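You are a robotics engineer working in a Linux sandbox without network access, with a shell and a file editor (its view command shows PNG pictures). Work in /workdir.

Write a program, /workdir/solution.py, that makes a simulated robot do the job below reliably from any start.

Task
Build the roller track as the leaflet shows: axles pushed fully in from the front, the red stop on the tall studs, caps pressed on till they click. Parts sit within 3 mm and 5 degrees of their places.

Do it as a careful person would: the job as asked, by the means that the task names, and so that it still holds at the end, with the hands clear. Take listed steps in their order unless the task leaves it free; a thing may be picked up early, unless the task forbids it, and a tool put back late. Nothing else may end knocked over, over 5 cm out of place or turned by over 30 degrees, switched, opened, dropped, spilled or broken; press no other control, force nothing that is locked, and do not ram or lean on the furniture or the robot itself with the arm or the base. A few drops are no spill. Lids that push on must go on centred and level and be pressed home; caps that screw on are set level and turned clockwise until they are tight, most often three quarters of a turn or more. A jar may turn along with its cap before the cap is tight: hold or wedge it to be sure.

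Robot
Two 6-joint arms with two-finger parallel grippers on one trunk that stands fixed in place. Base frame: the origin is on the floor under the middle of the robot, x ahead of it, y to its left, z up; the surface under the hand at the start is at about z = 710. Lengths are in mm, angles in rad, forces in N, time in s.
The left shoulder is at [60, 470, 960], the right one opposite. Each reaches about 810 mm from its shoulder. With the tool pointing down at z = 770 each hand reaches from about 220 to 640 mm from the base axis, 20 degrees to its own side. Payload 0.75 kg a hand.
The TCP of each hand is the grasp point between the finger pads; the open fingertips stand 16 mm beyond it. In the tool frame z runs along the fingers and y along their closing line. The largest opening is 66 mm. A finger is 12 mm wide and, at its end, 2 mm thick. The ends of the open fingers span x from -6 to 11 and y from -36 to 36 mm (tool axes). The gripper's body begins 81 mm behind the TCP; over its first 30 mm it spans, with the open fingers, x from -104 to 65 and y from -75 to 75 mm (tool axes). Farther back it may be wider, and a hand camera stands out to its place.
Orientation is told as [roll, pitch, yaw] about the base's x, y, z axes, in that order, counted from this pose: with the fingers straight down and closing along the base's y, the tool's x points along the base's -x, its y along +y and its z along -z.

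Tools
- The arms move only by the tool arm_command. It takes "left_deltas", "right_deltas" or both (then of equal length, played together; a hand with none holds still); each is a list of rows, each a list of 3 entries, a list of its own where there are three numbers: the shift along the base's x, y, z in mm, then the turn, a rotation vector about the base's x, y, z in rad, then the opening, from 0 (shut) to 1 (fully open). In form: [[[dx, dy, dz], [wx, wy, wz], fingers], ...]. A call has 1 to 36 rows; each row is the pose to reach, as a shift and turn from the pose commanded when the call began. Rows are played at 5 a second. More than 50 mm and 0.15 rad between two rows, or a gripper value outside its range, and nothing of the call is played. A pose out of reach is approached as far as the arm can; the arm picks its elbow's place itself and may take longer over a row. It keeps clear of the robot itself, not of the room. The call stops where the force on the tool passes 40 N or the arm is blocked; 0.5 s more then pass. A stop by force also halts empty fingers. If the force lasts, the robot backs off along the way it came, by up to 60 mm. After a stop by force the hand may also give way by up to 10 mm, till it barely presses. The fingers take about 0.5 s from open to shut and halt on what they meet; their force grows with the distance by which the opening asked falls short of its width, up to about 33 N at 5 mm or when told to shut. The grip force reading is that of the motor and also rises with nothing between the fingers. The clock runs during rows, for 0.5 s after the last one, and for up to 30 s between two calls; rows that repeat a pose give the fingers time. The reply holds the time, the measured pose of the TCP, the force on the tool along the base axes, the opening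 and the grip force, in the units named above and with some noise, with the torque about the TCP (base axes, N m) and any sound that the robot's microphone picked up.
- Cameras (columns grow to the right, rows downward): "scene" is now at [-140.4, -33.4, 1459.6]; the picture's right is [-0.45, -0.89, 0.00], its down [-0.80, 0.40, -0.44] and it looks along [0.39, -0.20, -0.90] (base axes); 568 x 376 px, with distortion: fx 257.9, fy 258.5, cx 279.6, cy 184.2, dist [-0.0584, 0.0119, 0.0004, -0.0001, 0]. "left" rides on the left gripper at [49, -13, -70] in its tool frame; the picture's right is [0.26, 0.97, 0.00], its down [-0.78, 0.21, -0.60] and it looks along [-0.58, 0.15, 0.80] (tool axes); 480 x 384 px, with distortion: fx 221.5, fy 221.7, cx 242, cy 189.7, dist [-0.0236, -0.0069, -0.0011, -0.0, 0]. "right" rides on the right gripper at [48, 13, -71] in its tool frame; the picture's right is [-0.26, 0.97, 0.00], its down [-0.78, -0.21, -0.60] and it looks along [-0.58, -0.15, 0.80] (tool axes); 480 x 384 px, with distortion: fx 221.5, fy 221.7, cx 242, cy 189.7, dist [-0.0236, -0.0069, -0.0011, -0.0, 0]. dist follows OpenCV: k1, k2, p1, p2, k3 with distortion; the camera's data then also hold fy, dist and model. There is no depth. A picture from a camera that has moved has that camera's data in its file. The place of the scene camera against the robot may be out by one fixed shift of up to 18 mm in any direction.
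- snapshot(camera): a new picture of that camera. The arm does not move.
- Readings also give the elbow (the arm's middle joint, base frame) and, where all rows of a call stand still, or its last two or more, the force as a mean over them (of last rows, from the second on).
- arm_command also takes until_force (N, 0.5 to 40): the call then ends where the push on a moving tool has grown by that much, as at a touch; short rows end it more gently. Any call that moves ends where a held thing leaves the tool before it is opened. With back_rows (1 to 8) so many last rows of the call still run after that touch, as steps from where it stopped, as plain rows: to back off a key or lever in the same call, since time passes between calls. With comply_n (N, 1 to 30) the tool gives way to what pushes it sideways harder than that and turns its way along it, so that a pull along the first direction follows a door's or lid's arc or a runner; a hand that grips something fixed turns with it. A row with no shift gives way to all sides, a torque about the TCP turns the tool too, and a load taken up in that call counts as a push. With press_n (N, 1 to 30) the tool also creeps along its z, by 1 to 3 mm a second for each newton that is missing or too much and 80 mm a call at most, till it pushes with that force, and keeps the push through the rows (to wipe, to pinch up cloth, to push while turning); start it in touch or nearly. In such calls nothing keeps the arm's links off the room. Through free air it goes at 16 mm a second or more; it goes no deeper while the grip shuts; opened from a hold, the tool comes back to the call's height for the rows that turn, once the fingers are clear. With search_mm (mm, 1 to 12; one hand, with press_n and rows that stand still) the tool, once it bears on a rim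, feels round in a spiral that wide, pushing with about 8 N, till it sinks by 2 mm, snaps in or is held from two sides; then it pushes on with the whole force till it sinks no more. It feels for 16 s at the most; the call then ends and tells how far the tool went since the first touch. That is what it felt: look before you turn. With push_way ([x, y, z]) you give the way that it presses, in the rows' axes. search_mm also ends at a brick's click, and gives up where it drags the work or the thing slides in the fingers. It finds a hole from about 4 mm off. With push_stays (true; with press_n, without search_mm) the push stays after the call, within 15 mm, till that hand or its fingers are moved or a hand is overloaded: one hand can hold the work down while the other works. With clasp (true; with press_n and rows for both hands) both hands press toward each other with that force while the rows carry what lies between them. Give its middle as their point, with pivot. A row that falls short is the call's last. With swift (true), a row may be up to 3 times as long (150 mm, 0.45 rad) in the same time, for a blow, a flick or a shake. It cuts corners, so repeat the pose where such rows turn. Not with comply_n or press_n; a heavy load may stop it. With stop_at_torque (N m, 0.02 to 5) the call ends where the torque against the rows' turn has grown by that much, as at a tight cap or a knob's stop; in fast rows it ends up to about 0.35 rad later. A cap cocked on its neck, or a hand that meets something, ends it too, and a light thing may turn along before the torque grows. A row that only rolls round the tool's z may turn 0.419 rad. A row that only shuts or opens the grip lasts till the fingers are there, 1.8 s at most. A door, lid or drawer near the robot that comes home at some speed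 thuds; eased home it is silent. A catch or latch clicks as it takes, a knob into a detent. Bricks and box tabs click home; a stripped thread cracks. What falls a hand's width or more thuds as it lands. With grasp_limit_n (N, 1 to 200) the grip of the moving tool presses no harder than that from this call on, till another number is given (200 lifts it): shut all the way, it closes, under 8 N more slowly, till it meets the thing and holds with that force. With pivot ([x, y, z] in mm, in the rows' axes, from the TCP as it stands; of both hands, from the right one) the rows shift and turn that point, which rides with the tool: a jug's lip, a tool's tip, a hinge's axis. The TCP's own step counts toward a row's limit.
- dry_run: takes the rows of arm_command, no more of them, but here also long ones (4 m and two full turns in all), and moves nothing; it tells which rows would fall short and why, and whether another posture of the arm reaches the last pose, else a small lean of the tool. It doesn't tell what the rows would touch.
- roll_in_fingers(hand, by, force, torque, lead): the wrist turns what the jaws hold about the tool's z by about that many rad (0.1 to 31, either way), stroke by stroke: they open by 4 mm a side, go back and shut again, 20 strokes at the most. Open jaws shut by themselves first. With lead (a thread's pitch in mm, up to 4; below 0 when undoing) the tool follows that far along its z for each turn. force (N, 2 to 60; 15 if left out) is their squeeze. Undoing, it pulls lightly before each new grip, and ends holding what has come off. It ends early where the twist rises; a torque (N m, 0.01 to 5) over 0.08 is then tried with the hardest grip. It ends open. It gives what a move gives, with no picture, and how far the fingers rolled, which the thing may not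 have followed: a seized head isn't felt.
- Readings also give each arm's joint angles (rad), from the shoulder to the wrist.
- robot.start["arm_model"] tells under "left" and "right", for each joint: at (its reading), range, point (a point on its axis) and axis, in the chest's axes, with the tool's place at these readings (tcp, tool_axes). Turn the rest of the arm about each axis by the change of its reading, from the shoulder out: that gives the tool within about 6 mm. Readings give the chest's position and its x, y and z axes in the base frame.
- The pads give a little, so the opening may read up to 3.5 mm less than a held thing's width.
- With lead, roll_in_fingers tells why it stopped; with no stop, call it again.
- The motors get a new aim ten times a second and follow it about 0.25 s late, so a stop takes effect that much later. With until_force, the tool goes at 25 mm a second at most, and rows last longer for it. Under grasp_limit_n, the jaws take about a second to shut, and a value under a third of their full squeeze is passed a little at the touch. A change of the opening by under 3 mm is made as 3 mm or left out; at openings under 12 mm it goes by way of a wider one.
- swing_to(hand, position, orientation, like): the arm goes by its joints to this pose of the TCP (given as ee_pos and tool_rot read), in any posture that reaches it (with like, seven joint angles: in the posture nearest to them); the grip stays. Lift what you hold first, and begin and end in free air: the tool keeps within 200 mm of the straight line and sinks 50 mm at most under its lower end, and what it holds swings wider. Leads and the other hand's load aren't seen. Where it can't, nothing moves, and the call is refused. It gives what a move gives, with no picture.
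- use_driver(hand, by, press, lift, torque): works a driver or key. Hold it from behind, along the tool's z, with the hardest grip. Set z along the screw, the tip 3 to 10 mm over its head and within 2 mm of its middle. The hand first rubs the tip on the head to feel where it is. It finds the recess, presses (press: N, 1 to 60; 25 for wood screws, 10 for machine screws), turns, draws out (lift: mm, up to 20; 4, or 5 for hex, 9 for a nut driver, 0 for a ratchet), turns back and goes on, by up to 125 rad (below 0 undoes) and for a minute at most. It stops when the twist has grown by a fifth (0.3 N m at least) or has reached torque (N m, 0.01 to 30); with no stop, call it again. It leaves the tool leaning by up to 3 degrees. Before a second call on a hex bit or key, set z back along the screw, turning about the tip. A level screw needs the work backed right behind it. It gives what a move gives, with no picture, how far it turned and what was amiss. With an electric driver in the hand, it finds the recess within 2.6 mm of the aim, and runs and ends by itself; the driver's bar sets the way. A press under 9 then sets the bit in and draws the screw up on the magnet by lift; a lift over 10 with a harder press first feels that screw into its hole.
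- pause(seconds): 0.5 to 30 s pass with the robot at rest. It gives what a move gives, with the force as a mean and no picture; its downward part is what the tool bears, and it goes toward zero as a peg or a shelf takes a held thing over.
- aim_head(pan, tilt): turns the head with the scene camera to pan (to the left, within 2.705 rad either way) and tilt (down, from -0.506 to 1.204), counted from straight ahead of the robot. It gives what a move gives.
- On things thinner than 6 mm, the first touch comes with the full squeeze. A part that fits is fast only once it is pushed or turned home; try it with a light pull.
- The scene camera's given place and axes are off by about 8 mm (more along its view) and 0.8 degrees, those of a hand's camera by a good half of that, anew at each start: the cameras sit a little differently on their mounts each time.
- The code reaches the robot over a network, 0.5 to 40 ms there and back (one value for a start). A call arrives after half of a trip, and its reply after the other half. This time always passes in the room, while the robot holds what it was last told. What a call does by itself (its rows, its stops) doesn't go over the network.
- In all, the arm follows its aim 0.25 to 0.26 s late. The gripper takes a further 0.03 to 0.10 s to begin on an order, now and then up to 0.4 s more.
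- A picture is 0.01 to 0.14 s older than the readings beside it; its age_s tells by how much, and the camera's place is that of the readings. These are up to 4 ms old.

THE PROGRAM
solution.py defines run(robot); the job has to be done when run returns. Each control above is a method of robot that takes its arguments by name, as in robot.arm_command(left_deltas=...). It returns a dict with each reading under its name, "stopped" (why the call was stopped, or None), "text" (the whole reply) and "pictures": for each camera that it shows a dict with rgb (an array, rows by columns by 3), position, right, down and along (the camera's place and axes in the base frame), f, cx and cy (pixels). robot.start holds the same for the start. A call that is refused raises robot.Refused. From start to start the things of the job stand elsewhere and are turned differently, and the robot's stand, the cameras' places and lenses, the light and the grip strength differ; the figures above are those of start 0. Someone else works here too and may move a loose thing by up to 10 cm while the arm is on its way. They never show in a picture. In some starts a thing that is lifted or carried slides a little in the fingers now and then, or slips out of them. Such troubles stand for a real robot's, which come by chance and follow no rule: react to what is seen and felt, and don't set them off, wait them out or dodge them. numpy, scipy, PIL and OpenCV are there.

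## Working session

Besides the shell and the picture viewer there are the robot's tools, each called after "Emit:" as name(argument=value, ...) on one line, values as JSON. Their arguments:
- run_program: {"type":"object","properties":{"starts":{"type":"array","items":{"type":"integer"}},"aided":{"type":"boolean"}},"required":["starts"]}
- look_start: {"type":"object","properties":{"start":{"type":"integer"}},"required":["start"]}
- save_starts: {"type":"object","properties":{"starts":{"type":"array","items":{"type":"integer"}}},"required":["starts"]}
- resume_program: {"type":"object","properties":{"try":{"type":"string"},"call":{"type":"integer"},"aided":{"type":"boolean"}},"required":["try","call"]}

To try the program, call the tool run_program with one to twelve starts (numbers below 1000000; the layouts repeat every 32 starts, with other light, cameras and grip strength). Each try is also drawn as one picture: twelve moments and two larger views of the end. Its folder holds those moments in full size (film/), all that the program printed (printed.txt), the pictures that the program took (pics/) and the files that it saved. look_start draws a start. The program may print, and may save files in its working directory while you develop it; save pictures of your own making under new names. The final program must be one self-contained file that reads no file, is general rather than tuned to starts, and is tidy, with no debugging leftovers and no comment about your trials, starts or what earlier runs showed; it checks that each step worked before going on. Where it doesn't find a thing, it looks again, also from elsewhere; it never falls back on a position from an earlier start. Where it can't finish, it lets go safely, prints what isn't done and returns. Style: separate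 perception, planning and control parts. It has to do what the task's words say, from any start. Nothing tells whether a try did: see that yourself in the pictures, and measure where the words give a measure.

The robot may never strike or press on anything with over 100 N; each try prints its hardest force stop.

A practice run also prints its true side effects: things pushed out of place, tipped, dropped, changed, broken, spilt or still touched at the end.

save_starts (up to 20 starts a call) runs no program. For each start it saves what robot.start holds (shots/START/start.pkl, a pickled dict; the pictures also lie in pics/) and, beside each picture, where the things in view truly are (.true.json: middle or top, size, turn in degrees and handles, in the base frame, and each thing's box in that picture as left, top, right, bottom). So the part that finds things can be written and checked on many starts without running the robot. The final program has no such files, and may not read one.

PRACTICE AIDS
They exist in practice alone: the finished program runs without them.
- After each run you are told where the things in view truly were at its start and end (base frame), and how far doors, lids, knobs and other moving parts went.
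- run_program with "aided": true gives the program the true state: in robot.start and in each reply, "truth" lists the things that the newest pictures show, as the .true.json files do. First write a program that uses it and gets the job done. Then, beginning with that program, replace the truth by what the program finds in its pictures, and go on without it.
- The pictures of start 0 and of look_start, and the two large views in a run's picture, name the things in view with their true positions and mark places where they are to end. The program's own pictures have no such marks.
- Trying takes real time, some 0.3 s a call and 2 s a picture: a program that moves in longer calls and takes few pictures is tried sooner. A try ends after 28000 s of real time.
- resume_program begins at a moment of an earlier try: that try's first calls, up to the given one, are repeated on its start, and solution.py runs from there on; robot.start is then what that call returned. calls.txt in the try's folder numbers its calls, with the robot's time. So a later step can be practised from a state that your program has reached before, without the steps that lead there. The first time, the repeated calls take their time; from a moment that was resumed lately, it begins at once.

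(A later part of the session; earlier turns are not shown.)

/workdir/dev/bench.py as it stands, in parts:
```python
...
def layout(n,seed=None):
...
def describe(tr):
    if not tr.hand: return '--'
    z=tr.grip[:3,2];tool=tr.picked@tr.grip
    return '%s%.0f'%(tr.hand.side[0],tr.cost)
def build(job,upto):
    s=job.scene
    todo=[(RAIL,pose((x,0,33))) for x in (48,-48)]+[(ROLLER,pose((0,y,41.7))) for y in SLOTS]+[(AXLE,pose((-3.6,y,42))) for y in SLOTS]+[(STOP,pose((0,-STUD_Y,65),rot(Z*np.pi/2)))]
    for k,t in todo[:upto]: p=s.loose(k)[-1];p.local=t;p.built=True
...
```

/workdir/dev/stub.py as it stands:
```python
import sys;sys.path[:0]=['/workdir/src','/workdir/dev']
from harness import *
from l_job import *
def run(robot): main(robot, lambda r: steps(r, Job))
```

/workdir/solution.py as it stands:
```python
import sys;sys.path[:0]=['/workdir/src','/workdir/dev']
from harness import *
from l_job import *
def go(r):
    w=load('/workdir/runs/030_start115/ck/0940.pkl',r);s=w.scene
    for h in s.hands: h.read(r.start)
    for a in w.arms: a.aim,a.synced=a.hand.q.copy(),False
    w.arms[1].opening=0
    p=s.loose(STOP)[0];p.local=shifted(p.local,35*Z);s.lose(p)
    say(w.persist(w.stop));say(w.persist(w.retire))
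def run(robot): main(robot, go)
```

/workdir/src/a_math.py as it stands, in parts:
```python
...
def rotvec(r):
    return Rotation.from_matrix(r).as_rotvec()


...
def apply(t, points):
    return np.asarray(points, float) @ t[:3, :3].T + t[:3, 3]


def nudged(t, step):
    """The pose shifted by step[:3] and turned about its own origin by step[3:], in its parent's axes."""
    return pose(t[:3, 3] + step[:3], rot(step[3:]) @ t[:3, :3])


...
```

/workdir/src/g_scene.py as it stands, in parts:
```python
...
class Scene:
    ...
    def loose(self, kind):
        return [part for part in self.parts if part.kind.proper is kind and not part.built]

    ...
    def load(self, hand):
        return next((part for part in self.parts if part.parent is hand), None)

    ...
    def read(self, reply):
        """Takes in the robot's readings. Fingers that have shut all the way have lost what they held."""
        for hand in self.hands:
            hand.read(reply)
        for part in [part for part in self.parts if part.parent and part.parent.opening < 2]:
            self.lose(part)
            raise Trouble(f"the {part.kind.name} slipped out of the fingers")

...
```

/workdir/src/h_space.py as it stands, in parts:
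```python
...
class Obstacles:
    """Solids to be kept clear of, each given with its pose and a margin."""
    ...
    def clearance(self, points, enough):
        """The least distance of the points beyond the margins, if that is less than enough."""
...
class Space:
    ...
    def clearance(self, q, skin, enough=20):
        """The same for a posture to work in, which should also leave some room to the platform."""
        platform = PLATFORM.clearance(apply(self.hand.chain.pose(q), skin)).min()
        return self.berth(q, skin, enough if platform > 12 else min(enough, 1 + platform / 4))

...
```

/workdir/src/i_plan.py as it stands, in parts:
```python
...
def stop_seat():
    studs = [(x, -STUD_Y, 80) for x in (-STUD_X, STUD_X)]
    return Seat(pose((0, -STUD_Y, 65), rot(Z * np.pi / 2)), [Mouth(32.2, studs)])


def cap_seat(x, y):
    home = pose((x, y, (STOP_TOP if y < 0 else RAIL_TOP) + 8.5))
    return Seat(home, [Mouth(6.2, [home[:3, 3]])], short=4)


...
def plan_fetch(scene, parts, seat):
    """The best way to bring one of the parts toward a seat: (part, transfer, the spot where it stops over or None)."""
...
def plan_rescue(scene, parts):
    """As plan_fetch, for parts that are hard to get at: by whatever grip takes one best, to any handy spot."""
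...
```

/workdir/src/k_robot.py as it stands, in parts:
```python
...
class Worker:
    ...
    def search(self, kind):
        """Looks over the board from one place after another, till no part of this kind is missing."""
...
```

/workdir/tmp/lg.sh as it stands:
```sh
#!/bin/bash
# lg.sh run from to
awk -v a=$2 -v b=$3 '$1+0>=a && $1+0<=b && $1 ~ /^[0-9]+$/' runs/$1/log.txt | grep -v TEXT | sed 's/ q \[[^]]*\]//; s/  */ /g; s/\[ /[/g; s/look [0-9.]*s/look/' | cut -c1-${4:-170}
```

```bash
cd /workdir && grep -H -E "has moved|no longer where" runs/0[23]*/log.txt | sed 's/runs.//; s/.log.txt//' | cut -c1-100; ls -d runs/0[23]* | wc -l; grep -H -E "relocate" runs/0[23]*/log.txt | sed 's/runs.//; s/.log.txt//' | awk '{print}' | python3 -c "
import sys,re
for l in sys.stdin:
    m=re.search(r'-> (\d+) ([\d.]+) score (\S+) \[([^\]]*)\]',l)
    if m:
        v=[float(x) for x in m[4].split()]
        if (v[0]**2+v[1]**2)**.5>14 and float(m[2])>0.5: print(l[:130].rstrip())
"
```

```text
020_start14:  40   65.2 TROUBLE 1 the rail is no longer where it was
020_start14:  84  136.4 TROUBLE 3 the rail is no longer where it was
021_start53: 215  218.7 TROUBLE the cap is no longer where it was
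023_start41:  24   41.7 TROUBLE 0 the rail has moved
023_start41:  27   50.8 TROUBLE 1 the rail has moved
023_start42: 832  890.4 TROUBLE 0 the stop has moved
023_start51:  24   44.6 TROUBLE 0 the rail has moved
023_start51:  79  100.8 TROUBLE 2 the rail has moved
024_start33:1285 1343.1 TROUBLE 0 the cap is no longer where it was
024_start38: 935 1036.0 TROUBLE 0 the cap is no longer where it was
024_start85:1168 1302.9 TROUBLE 0 the cap is no longer where it was
030_start141:1213 1676.1 TROUBLE 6 the axle has moved
030_start35:1529 2071.4 TROUBLE 0 the cap has moved
030_start35:1532 2081.9 TROUBLE 1 the cap is no longer where it was
030_start85:1068 1418.2 TROUBLE 0 the cap is no longer where it was
030_start85:1072 1427.2 TROUBLE 1 the cap has moved
030_start99:  55  110.0 TROUBLE 0 the rail is no longer where it was
030_start99:  76  153.4 TROUBLE 2 the rail has moved
61
023_start41:  24   41.7 relocate rail 157 0.02 -> 98 0.85 score 0.77 [-10.4  24.2   1.1] [ 2.7 -0.1 -1.9]
023_start42: 832  890.4 relocate stop 112 0.0 -> 81 0.8 score 1.17 [-20.9  39.7   0.1] [-0.2 -0.4  1.9]
023_start51:  24   44.6 relocate rail 170 0.18 -> 127 0.82 score 0.72 [-22.5   3.3  -2. ] [ -0.2  -0.7 -12.4]
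030_start115: 128  149.7 relocate rail 284 0.19 -> 213 0.95 score 0.65 [16.1  0.1 19.5] [-0.2  0.5  0.3]
030_start141:1203 1649.5 relocate axle 38 0.0 -> 53 0.57 score 0.25 [-21.6  -6.1  -0.3] [ 0.2 -0.4 27.7]
030_start35:1529 2071.4 relocate cap 34 0.0 -> 36 1.0 score 1.23 [-6.6 16.5 -0.2] [ 0.3 -0.  -7.2]
```

```bash
cd /workdir && cp dev/stub.py solution.py && cat > tmp/t8.py <<'E'
import sys;sys.path[:0]=['/workdir/dev']
from bench import *
rng=np.random.default_rng(1)
def free(s,p,t):
    pts=apply(t,p.kind.skin)
    if np.any(np.abs(t[:2,3]-(-42,0))>(158,345)): return False
    sp=Obstacles([(so,b.world,0) for b in [s.kit]+[o for o in s.parts if o is not p] for so in b.solids if so is not BOARD and so.colour!='hole'])
    return sp.clearance(pts,3)>=3
for rep in range(12):
  for n in (19,9,3,10,5,12,7,0,1,17,14,2):
    job,c=layout(n,rep);s=job.scene
    for kind in (STOP,CAP,CAP):
        job,c=layout(n,rep);s=job.scene;build(job,14 if kind is STOP else 15)
        p=s.loose(kind)[rng.integers(len(s.loose(kind)))];t0=p.world
        while True:
            a,d=rng.uniform(0,6.3),rng.uniform(15,100);t=nudged(t0,np.r_[d*np.cos(a),d*np.sin(a),0,0,0,rng.uniform(-15,15)*DEG])
            if free(s,p,t): break
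        p.local=t;seat=stop_seat() if kind is STOP else cap_seat(48,143.1)
        plan=plan_fetch(s,[p],seat);how='fetch'
        if not plan: plan=plan_rescue(s,[p]);how='rescue'
        print(n,c[:2].round(),kind.name,t[:2,3].round(),round(rotvec(t[:3,:3])[2]/DEG),how+' '+describe(plan[1]) if plan else 'NONE',flush=True)
E
nohup nice -n 19 python3 tmp/t8.py > tmp/t8.out 2>&1 &
```

```text
(no output)
```

Emit:
run_program(starts=[194,200,202,205,206,209,211,213])

```text
start 194: the program ran to its end; ended at 962 s after 692 calls; force stops 0; side effects: none; picture: runs/038_start194/film.png
truly, at the start (base frame, mm): blue side rail middle [258.0, -255.0, 743.0], turned -90.0 degrees; blue side rail middle [306.0, -255.0, 743.0], turned -90.0 degrees; orange roller middle [289.0, 61.0, 737.0], turned -90.0 degrees; headed axle middle [304.0, -470.0, 734.0], turned -90.0 degrees; orange roller middle [289.0, 3.0, 737.0], turned -90.0 degrees; headed axle middle [304.0, -520.0, 734.0], turned -90.0 degrees; orange roller middle [288.0, -55.0, 737.0], turned -90.0 degrees; headed axle middle [304.0, -570.0, 734.0], turned -90.0 degrees; orange roller middle [401.0, 61.0, 737.0], turned -90.0 degrees; headed axle middle [456.0, -470.0, 734.0], turned -90.0 degrees; orange roller middle [401.0, 3.0, 737.0], turned -90.0 degrees; headed axle middle [456.0, -520.0, 734.0], turned -90.0 degrees; orange roller middle [400.0, -55.0, 737.0], turned -90.0 degrees; headed axle middle [456.0, -570.0, 734.0], turned -90.0 degrees; red end stop middle [521.0, -255.0, 733.0], turned -90.0 degrees; yellow stud cap middle [492.0, 81.0, 730.0], turned 31.0 degrees
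truly, at the end (base frame, mm): blue side rail middle [371.0, -256.0, 755.0], turned -90.0 degrees; blue side rail middle [467.0, -255.0, 755.0], turned -90.0 degrees; orange roller middle [418.0, -233.0, 762.0], turned -90.0 degrees; headed axle middle [285.0, -261.0, 728.0], turned -179.0 degrees; orange roller middle [420.0, -319.0, 763.0], turned -89.0 degrees; headed axle middle [304.0, -519.0, 734.0], turned -90.0 degrees; orange roller middle [420.0, -360.0, 763.0], turned -90.0 degrees; headed axle middle [304.0, -569.0, 734.0], turned -90.0 degrees; orange roller middle [418.0, -149.0, 763.0], turned -90.0 degrees; headed axle middle [414.0, -276.0, 764.0], turned -89.0 degrees; orange roller middle [418.0, -191.0, 763.0], turned -90.0 degrees; headed axle middle [415.0, -360.0, 764.0], turned -90.0 degrees; orange roller middle [420.0, -276.0, 763.0], turned -89.0 degrees; headed axle middle [415.0, -319.0, 764.0], turned -89.0 degrees; red end stop middle [522.0, -255.0, 733.0], turned -90.0 degrees; yellow stud cap middle [499.0, 17.0, 730.0], turned -90.0 degrees
FAILED 13 there is no place to put the axle down

start 200: the program ran to its end; ended at 1393 s after 1120 calls; force stops 0; side effects: none; picture: runs/038_start200/film.png
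truly, at the start (base frame, mm): blue side rail middle [308.0, -255.0, 743.0], turned -90.0 degrees; blue side rail middle [356.0, -255.0, 743.0], turned -90.0 degrees; orange roller middle [339.0, 61.0, 737.0], turned -90.0 degrees; headed axle middle [354.0, -470.0, 734.0], turned -90.0 degrees; orange roller middle [339.0, 3.0, 737.0], turned -90.0 degrees; headed axle middle [354.0, -520.0, 734.0], turned -90.0 degrees; orange roller middle [338.0, -55.0, 737.0], turned -90.0 degrees; headed axle middle [354.0, -570.0, 734.0], turned -90.0 degrees; orange roller middle [451.0, 61.0, 737.0], turned -90.0 degrees; headed axle middle [506.0, -470.0, 734.0], turned -90.0 degrees; orange roller middle [451.0, 3.0, 737.0], turned -90.0 degrees; headed axle middle [506.0, -520.0, 734.0], turned -90.0 degrees; orange roller middle [450.0, -55.0, 737.0], turned -90.0 degrees; headed axle middle [506.0, -570.0, 734.0], turned -90.0 degrees; red end stop middle [571.0, -255.0, 733.0], turned -90.0 degrees; yellow stud cap middle [549.0, 65.0, 730.0], turned -90.0 degrees
truly, at the end (base frame, mm): blue side rail middle [421.0, -254.0, 755.0], turned -90.0 degrees; blue side rail middle [517.0, -255.0, 755.0], turned -90.0 degrees; orange roller middle [470.0, -275.0, 763.0], turned -90.0 degrees; headed axle middle [465.0, -149.0, 764.0], turned -90.0 degrees; orange roller middle [470.0, -318.0, 763.0], turned -90.0 degrees; headed axle middle [465.0, -192.0, 764.0], turned -90.0 degrees; orange roller middle [470.0, -360.0, 763.0], turned -91.0 degrees; headed axle middle [465.0, -234.0, 764.0], turned -90.0 degrees; orange roller middle [470.0, -149.0, 763.0], turned -90.0 degrees; headed axle middle [465.0, -318.0, 764.0], turned -90.0 degrees; orange roller middle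 [470.0, -192.0, 763.0], turned -90.0 degrees; headed axle middle [465.0, -360.0, 764.0], turned -91.0 degrees; orange roller middle [470.0, -234.0, 763.0], turned -90.0 degrees; headed axle middle [465.0, -275.0, 764.0], turned -90.0 degrees; red end stop middle [468.0, -398.0, 787.0], turned 180.0 degrees; yellow stud cap middle [421.0, -398.0, 807.0], turned -113.0 degrees

start 202: the program ran to its end; ended at 1411 s after 1158 calls; force stops 0; side effects: none; picture: runs/038_start202/film.png
truly, at the start (base frame, mm): blue side rail middle [308.0, -55.0, 743.0], turned -90.0 degrees; blue side rail middle [356.0, -55.0, 743.0], turned -90.0 degrees; orange roller middle [339.0, 261.0, 737.0], turned -90.0 degrees; headed axle middle [354.0, -270.0, 734.0], turned -90.0 degrees; orange roller middle [339.0, 203.0, 737.0], turned -90.0 degrees; headed axle middle [354.0, -320.0, 734.0], turned -90.0 degrees; orange roller middle [339.0, 145.0, 737.0], turned -90.0 degrees; headed axle middle [354.0, -370.0, 734.0], turned -90.0 degrees; orange roller middle [451.0, 261.0, 737.0], turned -90.0 degrees; headed axle middle [506.0, -270.0, 734.0], turned -90.0 degrees; orange roller middle [451.0, 203.0, 737.0], turned -90.0 degrees; headed axle middle [506.0, -320.0, 734.0], turned -90.0 degrees; orange roller middle [451.0, 145.0, 737.0], turned -90.0 degrees; headed axle middle [506.0, -370.0, 734.0], turned -90.0 degrees; red end stop middle [571.0, -55.0, 733.0], turned -90.0 degrees; yellow stud cap middle [549.0, 265.0, 730.0], turned -90.0 degrees
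truly, at the end (base frame, mm): blue side rail middle [517.0, -55.0, 755.0], turned -90.0 degrees; blue side rail middle [421.0, -54.0, 755.0], turned -90.0 degrees; orange roller middle [470.0, 8.0, 763.0], turned -90.0 degrees; headed axle middle [465.0, 8.0, 764.0], turned -90.0 degrees; orange roller middle [470.0, -160.0, 763.0], turned -91.0 degrees; headed axle middle [465.0, -33.0, 764.0], turned -91.0 degrees; orange roller middle [470.0, -33.0, 763.0], turned -90.0 degrees; headed axle middle [465.0, 50.0, 764.0], turned -90.0 degrees; orange roller middle [470.0, -118.0, 763.0], turned -90.0 degrees; headed axle middle [465.0, -76.0, 764.0], turned -90.0 degrees; orange roller middle [470.0, -76.0, 763.0], turned -90.0 degrees; headed axle middle [464.0, -118.0, 764.0], turned -90.0 degrees; orange roller middle [470.0, 50.0, 763.0], turned -90.0 degrees; headed axle middle [464.0, -160.0, 764.0], turned -90.0 degrees; red end stop middle [468.0, -198.0, 787.0], turned -180.0 degrees; yellow stud cap middle [420.0, -198.0, 807.0], turned 157.0 degrees

start 205: the program ran to its end; ended at 1481 s after 1227 calls; force stops 0; side effects: none; picture: runs/038_start205/film.png
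truly, at the start (base frame, mm): blue side rail middle [358.0, -205.0, 743.0], turned -90.0 degrees; blue side rail middle [406.0, -205.0, 743.0], turned -90.0 degrees; orange roller middle [389.0, 111.0, 737.0], turned -90.0 degrees; headed axle middle [404.0, -420.0, 734.0], turned -90.0 degrees; orange roller middle [389.0, 53.0, 737.0], turned -90.0 degrees; headed axle middle [404.0, -470.0, 734.0], turned -90.0 degrees; orange roller middle [388.0, -5.0, 737.0], turned -90.0 degrees; headed axle middle [404.0, -520.0, 734.0], turned -90.0 degrees; orange roller middle [501.0, 111.0, 737.0], turned -90.0 degrees; headed axle middle [556.0, -420.0, 734.0], turned -90.0 degrees; orange roller middle [501.0, 53.0, 737.0], turned -90.0 degrees; headed axle middle [556.0, -470.0, 734.0], turned -90.0 degrees; orange roller middle [500.0, -5.0, 737.0], turned -90.0 degrees; headed axle middle [556.0, -520.0, 734.0], turned -90.0 degrees; red end stop middle [621.0, -205.0, 733.0], turned -90.0 degrees; yellow stud cap middle [599.0, 115.0, 730.0], turned -90.0 degrees
truly, at the end (base frame, mm): blue side rail middle [567.0, -205.0, 755.0], turned -90.0 degrees; blue side rail middle [471.0, -204.0, 755.0], turned -90.0 degrees; orange roller middle [520.0, -183.0, 763.0], turned -90.0 degrees; orange roller middle [520.0, -267.0, 763.0], turned -90.0 degrees; orange roller middle [520.0, -309.0, 763.0], turned -91.0 degrees; headed axle middle [515.0, -225.0, 764.0], turned -90.0 degrees; orange roller middle [520.0, -141.0, 763.0], turned -90.0 degrees; headed axle middle [515.0, -183.0, 764.0], turned -90.0 degrees; orange roller middle [520.0, -100.0, 763.0], turned -90.0 degrees; headed axle middle [515.0, -141.0, 764.0], turned -90.0 degrees; orange roller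 middle [520.0, -225.0, 763.0], turned -90.0 degrees; red end stop middle [518.0, -348.0, 787.0], turned -179.0 degrees; yellow stud cap middle [470.0, -348.0, 807.0], turned -171.0 degrees; yellow stud cap middle [567.0, -62.0, 785.0], turned -71.0 degrees; yellow stud cap middle [471.0, -62.0, 785.0], turned -54.0 degrees; yellow stud cap middle [566.0, -348.0, 807.0], turned -118.0 degrees

start 206: the program ran to its end; ended at 1590 s after 1204 calls; force stops 0; side effects: none; picture: runs/038_start206/film.png
truly, at the start (base frame, mm): blue side rail middle [258.0, -205.0, 743.0], turned -90.0 degrees; blue side rail middle [318.0, -229.0, 743.0], turned 94.0 degrees; orange roller middle [289.0, 111.0, 737.0], turned -90.0 degrees; headed axle middle [304.0, -420.0, 734.0], turned -90.0 degrees; orange roller middle [289.0, 53.0, 737.0], turned -90.0 degrees; headed axle middle [304.0, -470.0, 734.0], turned -90.0 degrees; orange roller middle [288.0, -5.0, 737.0], turned -90.0 degrees; headed axle middle [304.0, -520.0, 734.0], turned -90.0 degrees; orange roller middle [401.0, 111.0, 737.0], turned -90.0 degrees; headed axle middle [456.0, -420.0, 734.0], turned -90.0 degrees; orange roller middle [401.0, 53.0, 737.0], turned -90.0 degrees; headed axle middle [456.0, -470.0, 734.0], turned -90.0 degrees; orange roller middle [400.0, -5.0, 737.0], turned -90.0 degrees; headed axle middle [456.0, -520.0, 734.0], turned -90.0 degrees; red end stop middle [521.0, -205.0, 733.0], turned -90.0 degrees; yellow stud cap middle [499.0, 115.0, 730.0], turned -90.0 degrees
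truly, at the end (base frame, mm): blue side rail middle [372.0, -204.0, 755.0], turned -90.0 degrees; blue side rail middle [468.0, -204.0, 755.0], turned 90.0 degrees; orange roller middle [421.0, -141.0, 763.0], turned -90.0 degrees; headed axle middle [415.0, -225.0, 764.0], turned -90.0 degrees; orange roller middle [421.0, -268.0, 763.0], turned -90.0 degrees; headed axle middle [416.0, -99.0, 764.0], turned -90.0 degrees; orange roller middle [421.0, -309.0, 763.0], turned -90.0 degrees; headed axle middle [416.0, -141.0, 764.0], turned -90.0 degrees; orange roller middle [421.0, -99.0, 763.0], turned -90.0 degrees; headed axle middle [416.0, -183.0, 764.0], turned -90.0 degrees; orange roller middle [421.0, -183.0, 763.0], turned -90.0 degrees; headed axle middle [415.0, -309.0, 764.0], turned -90.0 degrees; orange roller middle [421.0, -225.0, 763.0], turned -90.0 degrees; headed axle middle [415.0, -268.0, 764.0], turned -90.0 degrees; red end stop middle [420.0, -348.0, 787.0], turned 180.0 degrees; yellow stud cap middle [468.0, -61.0, 785.0], turned -137.0 degrees

start 209: the program ran to its end; ended at 1492 s after 1234 calls; force stops 0; side effects: none; picture: runs/038_start209/film.png
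truly, at the start (base frame, mm): blue side rail middle [258.0, -155.0, 743.0], turned -90.0 degrees; blue side rail middle [306.0, -155.0, 743.0], turned -90.0 degrees; orange roller middle [289.0, 161.0, 737.0], turned -90.0 degrees; headed axle middle [304.0, -370.0, 734.0], turned -90.0 degrees; orange roller middle [289.0, 103.0, 737.0], turned -90.0 degrees; headed axle middle [304.0, -420.0, 734.0], turned -90.0 degrees; orange roller middle [289.0, 45.0, 737.0], turned -90.0 degrees; headed axle middle [304.0, -470.0, 734.0], turned -90.0 degrees; orange roller middle [401.0, 161.0, 737.0], turned -90.0 degrees; headed axle middle [456.0, -370.0, 734.0], turned -90.0 degrees; orange roller middle [401.0, 103.0, 737.0], turned -90.0 degrees; headed axle middle [456.0, -420.0, 734.0], turned -90.0 degrees; orange roller middle [401.0, 45.0, 737.0], turned -90.0 degrees; headed axle middle [456.0, -470.0, 734.0], turned -90.0 degrees; red end stop middle [521.0, -155.0, 733.0], turned -90.0 degrees; yellow stud cap middle [483.0, 154.0, 730.0], turned 116.0 degrees
truly, at the end (base frame, mm): blue side rail middle [371.0, -156.0, 755.0], turned -90.0 degrees; blue side rail middle [467.0, -155.0, 755.0], turned -90.0 degrees; orange roller middle [420.0, -50.0, 763.0], turned -90.0 degrees; headed axle middle [414.0, -134.0, 764.0], turned -89.0 degrees; orange roller middle [420.0, -219.0, 763.0], turned -90.0 degrees; headed axle middle [414.0, -92.0, 764.0], turned -89.0 degrees; orange roller middle [419.0, -261.0, 763.0], turned -90.0 degrees; headed axle middle [415.0, -176.0, 764.0], turned -89.0 degrees; orange roller middle [420.0, -92.0, 763.0], turned -89.0 degrees; headed axle middle [415.0, -50.0, 764.0], turned -90.0 degrees; orange roller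 middle [420.0, -134.0, 763.0], turned -89.0 degrees; headed axle middle [415.0, -261.0, 764.0], turned -89.0 degrees; orange roller middle [420.0, -176.0, 763.0], turned -89.0 degrees; headed axle middle [415.0, -219.0, 764.0], turned -90.0 degrees; red end stop middle [418.0, -298.0, 787.0], turned 180.0 degrees; yellow stud cap middle [371.0, -298.0, 807.0], turned -4.0 degrees

start 211: the program ran to its end; ended at 1995 s after 1518 calls; force stops 0; side effects: none; picture: runs/038_start211/film.png
truly, at the start (base frame, mm): blue side rail middle [358.0, -105.0, 743.0], turned -90.0 degrees; blue side rail middle [317.0, -22.0, 743.0], turned 91.0 degrees; orange roller middle [389.0, 211.0, 737.0], turned -90.0 degrees; headed axle middle [404.0, -320.0, 734.0], turned -90.0 degrees; orange roller middle [389.0, 153.0, 737.0], turned -90.0 degrees; headed axle middle [404.0, -370.0, 734.0], turned -90.0 degrees; orange roller middle [389.0, 95.0, 737.0], turned -90.0 degrees; headed axle middle [404.0, -420.0, 734.0], turned -90.0 degrees; orange roller middle [501.0, 211.0, 737.0], turned -90.0 degrees; headed axle middle [556.0, -320.0, 734.0], turned -90.0 degrees; orange roller middle [501.0, 153.0, 737.0], turned -90.0 degrees; headed axle middle [556.0, -370.0, 734.0], turned -90.0 degrees; orange roller middle [501.0, 95.0, 737.0], turned -90.0 degrees; headed axle middle [556.0, -420.0, 734.0], turned -90.0 degrees; red end stop middle [621.0, -105.0, 733.0], turned -90.0 degrees; yellow stud cap middle [581.0, 230.0, 730.0], turned 175.0 degrees
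truly, at the end (base frame, mm): blue side rail middle [472.0, -104.0, 755.0], turned -90.0 degrees; blue side rail middle [568.0, -105.0, 755.0], turned 90.0 degrees; orange roller middle [521.0, -84.0, 763.0], turned -90.0 degrees; headed axle middle [516.0, -42.0, 764.0], turned -90.0 degrees; orange roller middle [521.0, -42.0, 763.0], turned -90.0 degrees; headed axle middle [516.0, -84.0, 764.0], turned -91.0 degrees; orange roller middle [521.0, -210.0, 763.0], turned -90.0 degrees; headed axle middle [516.0, 0.0, 764.0], turned -90.0 degrees; orange roller middle [521.0, -126.0, 763.0], turned -90.0 degrees; headed axle middle [516.0, -126.0, 764.0], turned -90.0 degrees; orange roller middle [521.0, -168.0, 763.0], turned -90.0 degrees; headed axle middle [516.0, -210.0, 764.0], turned -91.0 degrees; orange roller middle [521.0, 0.0, 763.0], turned -90.0 degrees; headed axle middle [516.0, -168.0, 764.0], turned -90.0 degrees; red end stop middle [520.0, -248.0, 787.0], turned 180.0 degrees; yellow stud cap middle [568.0, -248.0, 807.0], turned 113.0 degrees

start 213: the program ran to its end; ended at 1547 s after 1221 calls; force stops 0; side effects: none; picture: runs/038_start213/film.png
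truly, at the start (base frame, mm): blue side rail middle [358.0, -155.0, 743.0], turned -90.0 degrees; blue side rail middle [320.0, 58.0, 743.0], turned -92.0 degrees; orange roller middle [389.0, 161.0, 737.0], turned -90.0 degrees; headed axle middle [404.0, -370.0, 734.0], turned -90.0 degrees; orange roller middle [389.0, 103.0, 737.0], turned -90.0 degrees; headed axle middle [404.0, -420.0, 734.0], turned -90.0 degrees; orange roller middle [389.0, 45.0, 737.0], turned -90.0 degrees; headed axle middle [404.0, -470.0, 734.0], turned -90.0 degrees; orange roller middle [501.0, 161.0, 737.0], turned -90.0 degrees; headed axle middle [556.0, -370.0, 734.0], turned -90.0 degrees; orange roller middle [501.0, 103.0, 737.0], turned -90.0 degrees; headed axle middle [556.0, -420.0, 734.0], turned -90.0 degrees; orange roller middle [501.0, 45.0, 737.0], turned -90.0 degrees; headed axle middle [556.0, -470.0, 734.0], turned -90.0 degrees; red end stop middle [621.0, -155.0, 733.0], turned -90.0 degrees; yellow stud cap middle [599.0, 165.0, 730.0], turned -90.0 degrees
truly, at the end (base frame, mm): blue side rail middle [567.0, -155.0, 755.0], turned -90.0 degrees; blue side rail middle [471.0, -154.0, 755.0], turned -90.0 degrees; orange roller middle [520.0, -218.0, 763.0], turned -90.0 degrees; headed axle middle [515.0, -50.0, 764.0], turned -90.0 degrees; orange roller middle [520.0, -134.0, 763.0], turned -90.0 degrees; headed axle middle [515.0, -176.0, 764.0], turned -90.0 degrees; orange roller middle [520.0, -259.0, 763.0], turned -90.0 degrees; headed axle middle [514.0, -259.0, 764.0], turned -90.0 degrees; orange roller middle [520.0, -176.0, 763.0], turned -90.0 degrees; headed axle middle [515.0, -91.0, 764.0], turned -90.0 degrees; orange roller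 middle [520.0, -91.0, 763.0], turned -90.0 degrees; headed axle middle [515.0, -134.0, 764.0], turned -90.0 degrees; orange roller middle [520.0, -50.0, 763.0], turned -90.0 degrees; headed axle middle [515.0, -218.0, 764.0], turned -90.0 degrees; red end stop middle [518.0, -298.0, 787.0], turned -180.0 degrees; yellow stud cap middle [567.0, -298.0, 807.0], turned -152.0 degrees
```

```bash
cd /workdir; cat > tmp/sum.sh <<'E'
#!/bin/bash
for r in runs/$1_*; do echo "$r: snaps $(grep -c 'heard.*snap' $r/log.txt) thuds $(grep -c 'heard.*thud' $r/log.txt) blocked $(grep BLOCKED $r/log.txt | awk '{print $4 $5}' | sort | uniq -c | awk '{printf "%s:%s ",$2,$1}') final $(grep ' final ' $r/log.txt | awk '{printf "%s ",$4}')"; grep -E "TROUBLE|STOPPED|FAILED|hand over" $r/log.txt | cut -c1-110 | head -${2:-14}; done
E
chmod +x tmp/sum.sh; tmp/sum.sh 038; wc -l tmp/t8.out; grep NONE tmp/t8.out | sort -k3,4 | cut -c1-70
```

```text
runs/038_start194: snaps 0 thuds 0 blocked axle8:4  final 
 668  914.4 TROUBLE 0 the axle would not go in
 684  938.5 TROUBLE 1 the axle would not go down
 684  938.5 TROUBLE 2 there is no place to put the axle down
 684  938.5 TROUBLE 3 there is no place to put the axle down
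 684  938.5 TROUBLE 4 there is no place to put the axle down
 684  938.5 TROUBLE 5 there is no place to put the axle down
 684  938.5 TROUBLE 6 there is no place to put the axle down
 684  938.5 TROUBLE 7 there is no place to put the axle down
 684  938.5 FAILED 13 there is no place to put the axle down
 684  938.5 TROUBLE 0 there is no place to put the axle down
 684  938.5 TROUBLE 1 there is no place to put the axle down
 684  938.5 TROUBLE 2 there is no place to put the axle down
runs/038_start200: snaps 4 thuds 0 blocked axle104:1 roller28.3:2  final -2.3 -3.3 -3.1 -2.9 -0.0 -0.2 
 913 1101.5 TROUBLE 0 the cap has moved
 915 1104.1 TROUBLE 1 the cap has moved
1059 1301.1 TROUBLE 0 the cap is no longer where it was
runs/038_start202: snaps 4 thuds 0 blocked cap6.2:1  final -1.1 0.0 0.2 0.1 -0.8 0.1 
runs/038_start205: snaps 4 thuds 0 blocked axle104:4  final -0.4 -0.6 -0.5 -0.7 -2.7 -0.8 
runs/038_start206: snaps 4 thuds 0 blocked axle104:2 axle8:4 roller28.3:3  final 0.8 -3.0 -3.1 0.0 -0.0 -0.1 
 695  921.1 TROUBLE 0 the axle would not go in
 711  949.1 TROUBLE 1 the axle needs another grip
runs/038_start209: snaps 4 thuds 0 blocked axle104:4 axle8:4  final -1.5 0.1 0.2 -2.8 -0.8 0.3 
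 834  985.7 TROUBLE 0 the axle would not go in
 891 1053.3 TROUBLE 1 the axle would not go in
runs/038_start211: snaps 4 thuds 0 blocked cap6.2:2 rail52.2:7 rail74.2:12  final 0.7 0.4 0.3 0.5 -2.6 -0.2 
  97  277.1 TROUBLE 0 the rail did not stay in its place
 109  308.1 TROUBLE 1 no clear way was found
 167  364.0 TROUBLE 2 the rail would not go in
 220  412.4 TROUBLE 3 the rail would not go in
 304  495.2 TROUBLE 4 the rail would not go in
 386  580.9 TROUBLE 0 the fingers missed the rail
 405  627.2 hand over left 12.7 [-81.2 104.  181.5] [ 76.1 -63.7 -11.8] [ 0.1 -9.5  8.4] [ 0.  19.9 12.1]
runs/038_start213: snaps 4 thuds 0 blocked axle104:1 cap6.2:3  final -3.6 -0.1 -0.2 -0.2 0.0 -0.0 
1105 1385.5 TROUBLE 0 the cap is no longer where it was
432 tmp/t8.out
10 [468. -56.] stop [82. 66.] 3 NONE
5 [ 468. -106.] cap [ 74. 142.] -1 NONE
12 [ 468. -156.] cap [ 93. 130.] 11 NONE
19 [ 518. -104.] cap [110. 130.] -10 NONE
19 [ 518. -104.] cap [112. 110.] 9 NONE
19 [ 518. -104.] stop [ 86. -14.] 5 NONE
19 [ 518. -104.] stop [103.  59.] -1 NONE
19 [ 518. -104.] stop [106.  61.] 11 NONE
19 [ 518. -104.] stop [79.  7.] -3 NONE
19 [ 518. -104.] stop [82.  4.] 2 NONE
19 [ 518. -104.] stop [87. 17.] 1 NONE
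19 [ 518. -104.] stop [89. 30.] 14 NONE
19 [ 518. -104.] stop [91. 96.] -5 NONE
9 [ 518. -156.] cap [ 98. 134.] 14 NONE
9 [ 518. -156.] cap [110. 179.] 3 NONE
3 [ 518. -206.] cap [ 67. 253.] -1 NONE
3 [ 518. -206.] cap [ 70. 202.] -2 NONE
3 [ 518. -206.] cap [ 75. 159.] 13 NONE
3 [ 518. -206.] cap [ 80. 150.] 9 NONE
3 [ 518. -206.] cap [ 95. 150.] 4 NONE
3 [ 518. -206.] cap [101. 237.] -6 NONE
```

```bash
cd /workdir && grep "===" runs/038_start194/log.txt | tail -5; tmp/lg.sh 038_start194 575 686 150 | grep -v -E "register| look " | head -120
```

```text
 347  449.1 === step 10 axle [-105.]
 427  555.3 === step 11 axle [-63.]
 499  652.0 === step 12 axle [-21.]
 572  747.3 === step 13 axle [21.]
 692  962.3 === retire None
 575 752.7 move r 2 miss [0.1 0.2 1.3 -0. -0.2 0.1] F [1.0, 0.4, 3.1] w 66.1
 576 752.7 target axle 130/0.94 [-0.2 -0.5 0.2]
 577 754.0 move r 3 miss [-0.2 -1. 0.6 0.1 0. -0.2] F [1.3, 0.4, 2.0] w 28.0
 578 754.0 close 130/0.85 [1.3 -1.1 6.2]
 579 755.1 move r 2 miss [-2.1 -0.4 -0.7 0.1 0.1 0. ] F [-0.5, -0.2, 1.8] w 28.0
 580 755.1 close 136/0.79 [-1.3 -0.2 -0.6]
 582 757.3 move r 3 miss [0.3 0.4 0.2 0. 0.1 0. ] F [3.2, 0.1, -4.6] w 14.3
 583 757.3 approach 4.7
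 584 762.1 move r 19 miss [0.2 -1.6 -1.9 0. 0.3 0. ] F [-2.9, -3.9, 2.0] w 14.3
 585 769.4 move l 29 miss [-0.5 2.3 -2. 0.4 0.1 -0.1] F [-3.9, 5.8, 1.0] w 66.1
 587 769.4 examined 74/0.89 [-1.3 210. 106.7] [-116.4 0.2 -24. ]
 588 773.1 move l 10 miss [-0.1 -1.3 -0.7 -0.2 0.1 0. ] F [-6.1, 11.0, -4.1] w 66.1
 590 773.1 examined 51/0.96 [-0.9 217.4 310.6] [-116.4 0.2 -23.9]
 590 773.1 approach 4.9
 591 774.4 move r 1 miss [0.8 1.4 -1.3 -0.1 -0.2 -0.1] F [2.4, 3.0, -4.5] w 14.3
 592 778.8 move l 14 miss [-1.3 -0.3 -0.8 0.2 0. -0.2] F [1.0, -2.1, 1.5] w 66.1
 595 780.2 move r 2 miss [0.3 -0.8 -0. 0.2 0.1 -0.2] F [-3.4, -2.3, 0.8] w 14.3
 597 780.2 keys [0.1 -1.7 -1.2 0.1 -1.4 -0.9]
 598 781.2 move r 1 miss [0.3 -0.5 -1.2 -0.2 0.1 -0.1] F [-2.3, -3.0, 0.8] w 14.3
 600 781.2 keys [0.5 -0.8 -1. 0.5 -0.7 -0.9]
 601 789.4 move r 36 miss [0.1 -0.3 -0.4 0. -0.2 0.2] F [-4.6, -2.2, 0.2] w 14.3
 603 789.4 keys [-0.2 0. -0.2 -0.2 -0.3 -0.4]
 603 789.4 keys [-97.7 0. -0.2 -97.7 -0.3 -0.4]
 604 790.4 move r 1 miss [-0.3 -0.8 -0.6 -0. -0.2 0.1] F [-2.9, -2.8, 0.7] w 14.3
 606 790.4 keys [-0.1 -0.8 -0.4 -0.1 -0.8 -0.5]
 606 790.4 keys [-92.1 -0.8 -0.4 -92.1 -0.8 -0.5]
 607 798.5 move r 36 miss [-1. -0.6 0.1 -0.1 0.2 0. ] F [-3.4, -2.9, -0.2] w 14.3
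 609 798.5 keys [-0.7 -0.2 -0. -0.7 -0.2 0.2]
 609 798.5 keys [-83.2 -0.2 -0. -83.2 -0.2 0.2]
 610 799.7 move r 1 miss [-2. -0.3 -0.3 -0.1 0.2 -0.1] F [-4.5, -2.3, 0.9] w 14.3
 612 799.7 keys [-1.4 -0.3 -0.6 -1.4 -0.2 -0.3]
 613 801.0 move r 2 miss [-1.3 -0.8 -0.1 0. 0.2 0.1] F [-4.3, -2.9, 1.2] w 14.3
 615 801.0 keys [-1.6 -0.4 -0.8 -1.6 -0.6 -0.4]
 616 803.0 move r 5 miss [-0.9 -0.4 0.7 -0. 0.4 0.1] F [-4.4, -2.5, 1.9] w 14.3
 618 803.0 keys [-1. -0.9 -0.6 -1. -0.7 -0.2]
 619 804.3 move r 2 miss [-0.3 -0.2 -0. -0.2 0.3 -0.1] F [-3.6, -2.2, 2.2] w 14.3
 621 804.3 keys [-0. -0.8 -0.9 -0. -0.8 -0.5]
 621 804.3 keys [-11. -0.8 -0.9 -11. -0.8 -0.5]
 622 812.5 move r 36 miss [-1.3 -0.6 -0.4 -0.2 0.1 0.1] F [-4.4, -2.7, 1.4] w 14.3
 624 812.5 keys [-2.9 -0.4 0.2 -2.9 0.3 0.9]
 624 812.5 BLOCKED axle 8 0 [4.4 2.6 -1.5]
 624 812.5 keys [-4.4 -0.4 0.2 -4.4 0.3 0.9]
 625 821.7 move r 1 miss [2.5 1.1 2. 0.1 -0.4 -0. ] F [5.1, 1.9, -1.7] w 14.3
 627 821.7 keys [3.1 0.3 -0.2 3.1 0.2 0. ]
 628 831.2 move r 1 miss [0.3 0. 0.6 -0.1 -0.2 0.1] F [4.9, 2.8, -3.8] w 14.3
 630 831.2 keys [0.8 0.5 -0.2 0.8 0.3 0.4]
 631 839.3 move r 36 miss [-1.1 -0.1 -0.1 -0.2 0.3 -0.1] F [-5.1, -3.9, 0.1] w 14.3
 633 839.3 keys [-3.5 0.9 -4. -3.5 0.5 -2. ]
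 633 839.3 BLOCKED axle 8 1 [5.1 3.8 -0.2]
 633 839.3 keys [-5. 0.9 -4. -5. 0.5 -2. ]
 634 848.0 move r 1 miss [1.2 0.5 0.1 -0. 0.1 0. ] F [4.5, 3.0, -4.0] w 14.3
 636 848.0 relocate axle 53 0.4 -> 41 0.39 score 0.64 [7.9 -0. -14.4] [-0. -4.3 0. ]
 636 848.0 keys [3.2 -0. -1.9 3.2 0.4 -0.8]
 637 857.2 move r 1 miss [1. -0.3 0.4 -0.2 0.2 0.1] F [4.5, 3.1, -4.3] w 14.3
 639 857.2 relocate axle 53 0.4 -> 50 0.36 score 0.65 [7.2 0. -10.8] [-0. -1.1 0. ]
 639 857.2 keys [2. 0.2 0.3 2. 0.1 0.3]
 640 865.7 move r 36 miss [-1.4 0.2 -0.3 -0.1 0.1 0. ] F [-4.8, -1.8, 0.2] w 14.3
 642 865.7 relocate axle 47 0.32 -> 41 0.37 score 0.54 [8.7 -0. -14.7] [-0. -3.3 0. ]
 642 865.7 keys [-4.5 0.7 -3.4 -4.4 0.5 -0.7]
 642 865.7 BLOCKED axle 8 2 [4.8 1.8 -0.3]
 642 865.7 keys [-6. 0.7 -3.4 -5.9 0.5 -0.7]
 643 874.8 move r 2 miss [-0.1 0.3 0.7 0. 0.2 0.4] F [5.1, 2.8, -4.0] w 14.3
 645 874.8 relocate axle 42 0.31 -> 54 0.3 score 0.64 [2.7 0. 20.1] [0. 21.8 0. ]
 645 874.8 keys [3. 0.6 1.3 3.1 0.1 -0.1]
 646 882.5 move r 1 miss [0.3 -0.3 1.2 0.2 -0.3 0.1] F [-0.6, -0.5, -5.7] w 14.3
 648 882.5 keys [1. -0.2 3.8 1. -0.2 2.5]
 649 890.7 move r 36 miss [-1.4 0.3 0.7 0.1 0. 0.1] F [-5.0, -2.3, 2.0] w 14.3
 651 890.7 relocate axle 44 0.3 -> 50 0.46 score 0.54 [0.5 0. 11.3] [0. 12.1 0. ]
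 651 890.7 keys [-10.1 1. -23.2 -8.3 0.8 -8.4]
 651 890.7 BLOCKED axle 8 3 [5. 2.2 -2. ]
 653 890.7 keys [-10.3 1.3 -20.8 -8.8 1.2 -6.9]
 654 900.9 move r 6 miss [1.2 -0.4 -0.2 0.3 0.1 -0.1] F [5.6, 1.1, -2.9] w 14.3
 656 900.9 keys [3. 1.6 -0.5 3. 1.9 -0.8]
 657 909.1 move r 3 miss [0.8 1.9 0.8 0.4 -0.5 0.2] F [3.8, 3.5, -3.3] w 14.3
 659 909.1 keys [0.5 2. -1.3 0.6 2. -0.2]
 660 911.2 move r 6 miss [1.2 0.9 0.5 0.4 0.1 0.2] F [2.5, 3.0, -3.1] w 14.3
 662 911.2 keys [2.3 0.8 0.1 2.3 0.6 0.6]
 663 913.3 move r 6 miss [0.1 1. -0.2 0.3 0. 0.3] F [2.6, 3.3, -4.0] w 14.3
 665 913.3 keys [-2.3 1.8 -0.5 -2.3 1.5 0.5]
 666 914.4 move r 1 miss [-0.4 1.2 0.2 0.3 0.2 0.2] F [3.2, 3.5, -3.2] w 14.3
 668 914.4 keys [-1.3 1.3 -0.2 -1.3 1.2 0.3]
 668 914.4 TROUBLE 0 the axle would not go in
 668 914.4 approach inf
 668 914.4 approach 8.1
 669 921.0 move l 26 miss [0.2 -0.6 -1.2 -0.1 0. -0.1] F [4.6, -2.7, 0.7] w 66.1
 670 925.9 move r 21 miss [0.8 -1.1 0.1 -0. -0.2 -0.4] F [0.9, 0.3, 0.9] w 14.3
 671 934.6 move l 36 miss [-1.1 -0.3 0.3 -0.2 0. 0.1] F [-5.2, 5.0, 1.3] w 66.1
 673 934.6 keys [3.5 -2.5 13.9 3.3 -2.5 14.3]
 674 935.9 move r 2 miss [-0.5 0.5 0.1 0. 0.1 0.4] F [-1.5, -2.6, 0.9] w 14.3
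 676 935.9 keys [2.2 0.9 5.1 0.9 0.9 2.8]
 678 935.9 keys [3. 7.1 10.3 1.5 7. 11.9]
 679 937.5 move r 2 miss [-0.3 2.7 1. 0.3 -0.3 0.6] F [3.0, 2.7, -4.3] w 14.3
 681 937.5 keys [1.1 2.5 2.6 0.5 2.5 1.8]
 682 938.5 move r 1 miss [1.5 1.9 1.2 0.2 -0.5 0.1] F [2.5, 3.6, -4.4] w 14.3
 684 938.5 keys [1.6 2.5 0.9 1.6 2.5 1.2]
 684 938.5 TROUBLE 1 the axle would not go down
 684 938.5 approach inf
 684 938.5 approach inf
 684 938.5 approach inf
 684 938.5 approach inf
 684 938.5 approach inf
 684 938.5 approach inf
 684 938.5 approach inf
 684 938.5 approach inf
 684 938.5 approach inf
 684 938.5 approach inf
 684 938.5 approach inf
 684 938.5 approach inf
 684 938.5 approach inf
 684 938.5 approach inf
 684 938.5 approach inf
 684 938.5 approach inf
 684 938.5 approach inf
 684 938.5 TROUBLE 2 there is no place to put the axle down
 684 938.5 approach inf
 684 938.5 approach inf
 684 938.5 approach inf
 684 938.5 approach inf
 684 938.5 approach inf
 684 938.5 approach inf
```

```bash
cd /workdir && cat > tmp/ax8.py <<'E'
import sys,re,glob
for r in sorted(sum((glob.glob('/workdir/runs/%s_start*'%a) for a in sys.argv[1:]),[])):
    L=open(r+'/log.txt').read().split('\n');out=[];cur=None;F=None
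    for i,l in enumerate(L):
        if '=== step' in l:
            cur=None
            if ' axle ' in l: cur=dict(b='',lean=None,keys=None);out.append(cur)
        if cur is None: continue
        if 'examined' in l: v=[float(x) for x in re.findall(r'\[([^\]]*)\]',l)[-1].split()];cur['lean']='%+.0f/%+.0f'%(v[0],v[2])
        if 'BLOCKED axle' in l: cur['b']+={'8':'F','104':'n','89':'r'}[l.split()[4]]
        if 'TROUBLE' in l: cur['b']+='!'
    import pickle
    try: C=pickle.load(open(r+'/calls.pkl','rb'))[0];F=max(c[3].get('right_finger_force',0) for c in C)
    except Exception: pass
    if out: print(r[14:],int(r.split('start')[1])%32,'F%s'%F,' '.join('%s%s'%(o['lean'],':'+o['b'][:10] if o['b'] else '') for o in out))
E
python3 tmp/ax8.py 024 030 031 032 038
```

```text
024_start33 1 F21.9 None:nnn None:nnnnnn!nnn None:n None:nnn None:nnn None:n
024_start35 3 F30.8 None:nnnnnn! None None None None:nn None:nnnnn
024_start38 6 F23.9 None None None None None None
024_start64 0 F27.8 None None None None None None
024_start73 9 F22.0 None None None None None:n None
024_start78 14 F23.9 None:! None None:F None:n None:nnnFFFF None:!!!!!!!!
024_start83 19 F33.9 None None:n None None None None
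024_start85 21 F28.8 None None:F None None None:n None:n
030_start115 19 F23.0 -119/+8 -118/+9 -119/+9 -118/+15 -118/+10 -117/+10
030_start141 13 F33.7 -120/+9 -119/+19 -122/+14 -120/+14 -116/+20:!!nn!nn!rr
030_start35 3 F30.7 -119/+1:nn!nn!n -116/+3:nn!nn!n -119/+10 -117/+1:nn!nn!nn!n -118/+9 -121/+7:nn!nFFF
030_start73 9 F21.8 -118/+9 -118/+9 -118/+10 -119/+7:n -118/+8 -117/+9
030_start78 14 F23.8 +125/+8:!!!!!nn!!!
030_start85 21 F28.8 -119/+7:nn!nn! -119/+10 -118/+11:F -120/+9 -118/+9 -118/+12
030_start96 0 F33.8 -120/+1:nn!nn! -118/+10 -119/+12 -119/+11:FF -118/+9 -119/+18:nn!FFTraceback (most recent call last):
  File "/workdir/tmp/ax8.py", line 3, in <module>
    L=open(r+'/log.txt').read().split('\n');out=[];cur=None;F=None
      ~~~~^^^^^^^^^^^^^^
FileNotFoundError: [Errno 2] No such file or directory: '/workdir/runs/031_start163/log.txt'
```

```bash
cd /workdir && python3 tmp/ax8.py 032 038; for s in 206 209; do for n in $(grep "BLOCKED axle 8 0" runs/038_start$s/log.txt | awk '{print $1}'); do echo "-- $s $n"; tmp/lg.sh 038_start$s $((n-4)) $((n+30)) 150 | grep -E "keys|BLOCKED|move r 36" | awk '!(/keys/ && seen[$1]++)' | cut -c1-100 | head -18; done; done
```

```text
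032_start115 19 F22.8 -117/+11 -118/+16 -120/+8 -118/+8 -118/+10 -119/+9
038_start194 2 F33.7 +125/+11 -114/-23 -113/-26 -116/-24:FFFF!!!!!!
038_start200 8 F33.7 -120/+9 -120/+7 -119/+10:n -121/+10 -121/+10 -120/+11
038_start202 10 F33.9 -117/+13 -117/+10 -117/+10 -117/+10 -118/+10 -119/+9
038_start205 13 F34.1 -117/+22:n -120/+7:n -120/+15:n -119/+9 -121/+15:n -118/+11
038_start206 14 F33.9 +126/+16:n -114/-23:n -116/-26 -116/-23:FFFF!! -117/-26 +125/+10
038_start209 17 F31.7 +126/+10 -113/-21 -116/-22 -115/-23 -114/-22 +129/+25:FFFF!nnnn!
038_start211 19 F29.9 -120/+10 -118/+13 -118/+10 -118/+12 -117/+11 -118/+9
038_start213 21 F33.9 -120/+11 -119/+8 -120/+8 -118/+9:n -117/+10 -118/+10
-- 206 660
 657 829.7 keys [-1.6 0.6 0.9 -1.6 0.5 1.8]
 658 837.8 move r 36 miss [-6.4 0.7 3. -0.2 0.7 0.3] F [-14.8, -7.1, 12.6] w 14.3
 660 837.8 keys [-7.4 1.6 1.9 -7.4 1. 2.3]
 660 837.8 BLOCKED axle 8 0 [14.8 7.1 -12.7]
 663 838.8 keys [-1.2 1.3 -27.2 0.5 1. -12.7]
 664 854.3 move r 36 miss [-5.4 -2.9 -3.6 -0.6 1. -0. ] F [0.2, -0.3, -2.4] w 14.3
 666 854.3 keys [-6.7 0.4 -0.1 -6.7 0.1 0.4]
 666 854.3 BLOCKED axle 8 1 [-0.2 0.3 2.4]
 669 861.6 keys [1. 0.3 -0.6 1. 0.4 0.3]
 670 875.2 move r 36 miss [-5.8 0.2 -0.2 -0.2 0.7 0.1] F [-12.1, -5.9, 7.2] w 14.3
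 672 875.2 keys [-6.2 1.2 -3.6 -6.2 0.6 -1.9]
 672 875.2 BLOCKED axle 8 2 [12. 6.1 -7.3]
 675 882.6 keys [0.8 0.8 -1.2 0.8 0.8 -0.8]
 676 896.2 move r 36 miss [-5.3 0.9 -1. -0.1 0.5 0.3] F [-10.3, -3.8, 4.2] w 14.3
 678 896.2 keys [-6.3 1.9 -1.7 -6.3 1.3 -0.9]
 678 896.2 BLOCKED axle 8 3 [10.2 4. -4.3]
 680 896.2 keys [-7.8 2.5 -0.1 -7.8 2. 0. ]
 683 909.0 keys [1.2 2. -0.3 1.2 1.7 -0.7]
-- 209 793
 790 941.1 keys [-0.8 -0.2 -1.2 -0.8 -0.1 -1.1]
 791 949.1 move r 36 miss [-3.2 0.1 -2.1 -0.3 0.2 0. ] F [-5.7, -3.1, 0.1] w 14.4
 793 949.1 keys [-3.5 0.7 -2.4 -3.5 0.5 -2. ]
 793 949.1 BLOCKED axle 8 0 [5.7 3.1 -0.1]
 796 950.1 keys [2.3 0.6 -2.2 2.3 0.6 -1.9]
 799 951.1 keys [2. 0.8 -1.5 2. 0.7 -1.7]
 800 959.0 move r 36 miss [-3.1 0.7 -2. -0.2 0. 0.3] F [-4.1, -0.7, -1.5] w 14.4
 802 959.0 keys [-3.6 1.5 -2.9 -3.6 1.1 -2.8]
 802 959.0 BLOCKED axle 8 1 [4.1 0.7 1.5]
 805 960.0 keys [1.9 1. -1.7 2. 0.9 -1.9]
 806 968.0 move r 36 miss [-4.1 0.8 -2.2 -0.4 0.2 0.4] F [-5.5, -1.4, -2.0] w 14.4
 808 968.0 keys [-4.6 1.2 -1.8 -4.6 0.9 -2.1]
 808 968.0 BLOCKED axle 8 2 [5.5 1.4 2. ]
 811 968.9 keys [3.4 1. -2.2 3.4 0.8 -2.1]
 814 969.8 keys [3.2 1.1 -1.7 3.2 0.9 -1.8]
 815 977.8 move r 36 miss [-3.7 0.7 -2.6 -0.1 0. 0.3] F [-4.2, -0.9, -1.1] w 14.4
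 817 977.8 keys [-3.7 1.6 -2.3 -3.7 1.3 -2.5]
 817 977.8 BLOCKED axle 8 3 [4.2 0.9 1.1]
```

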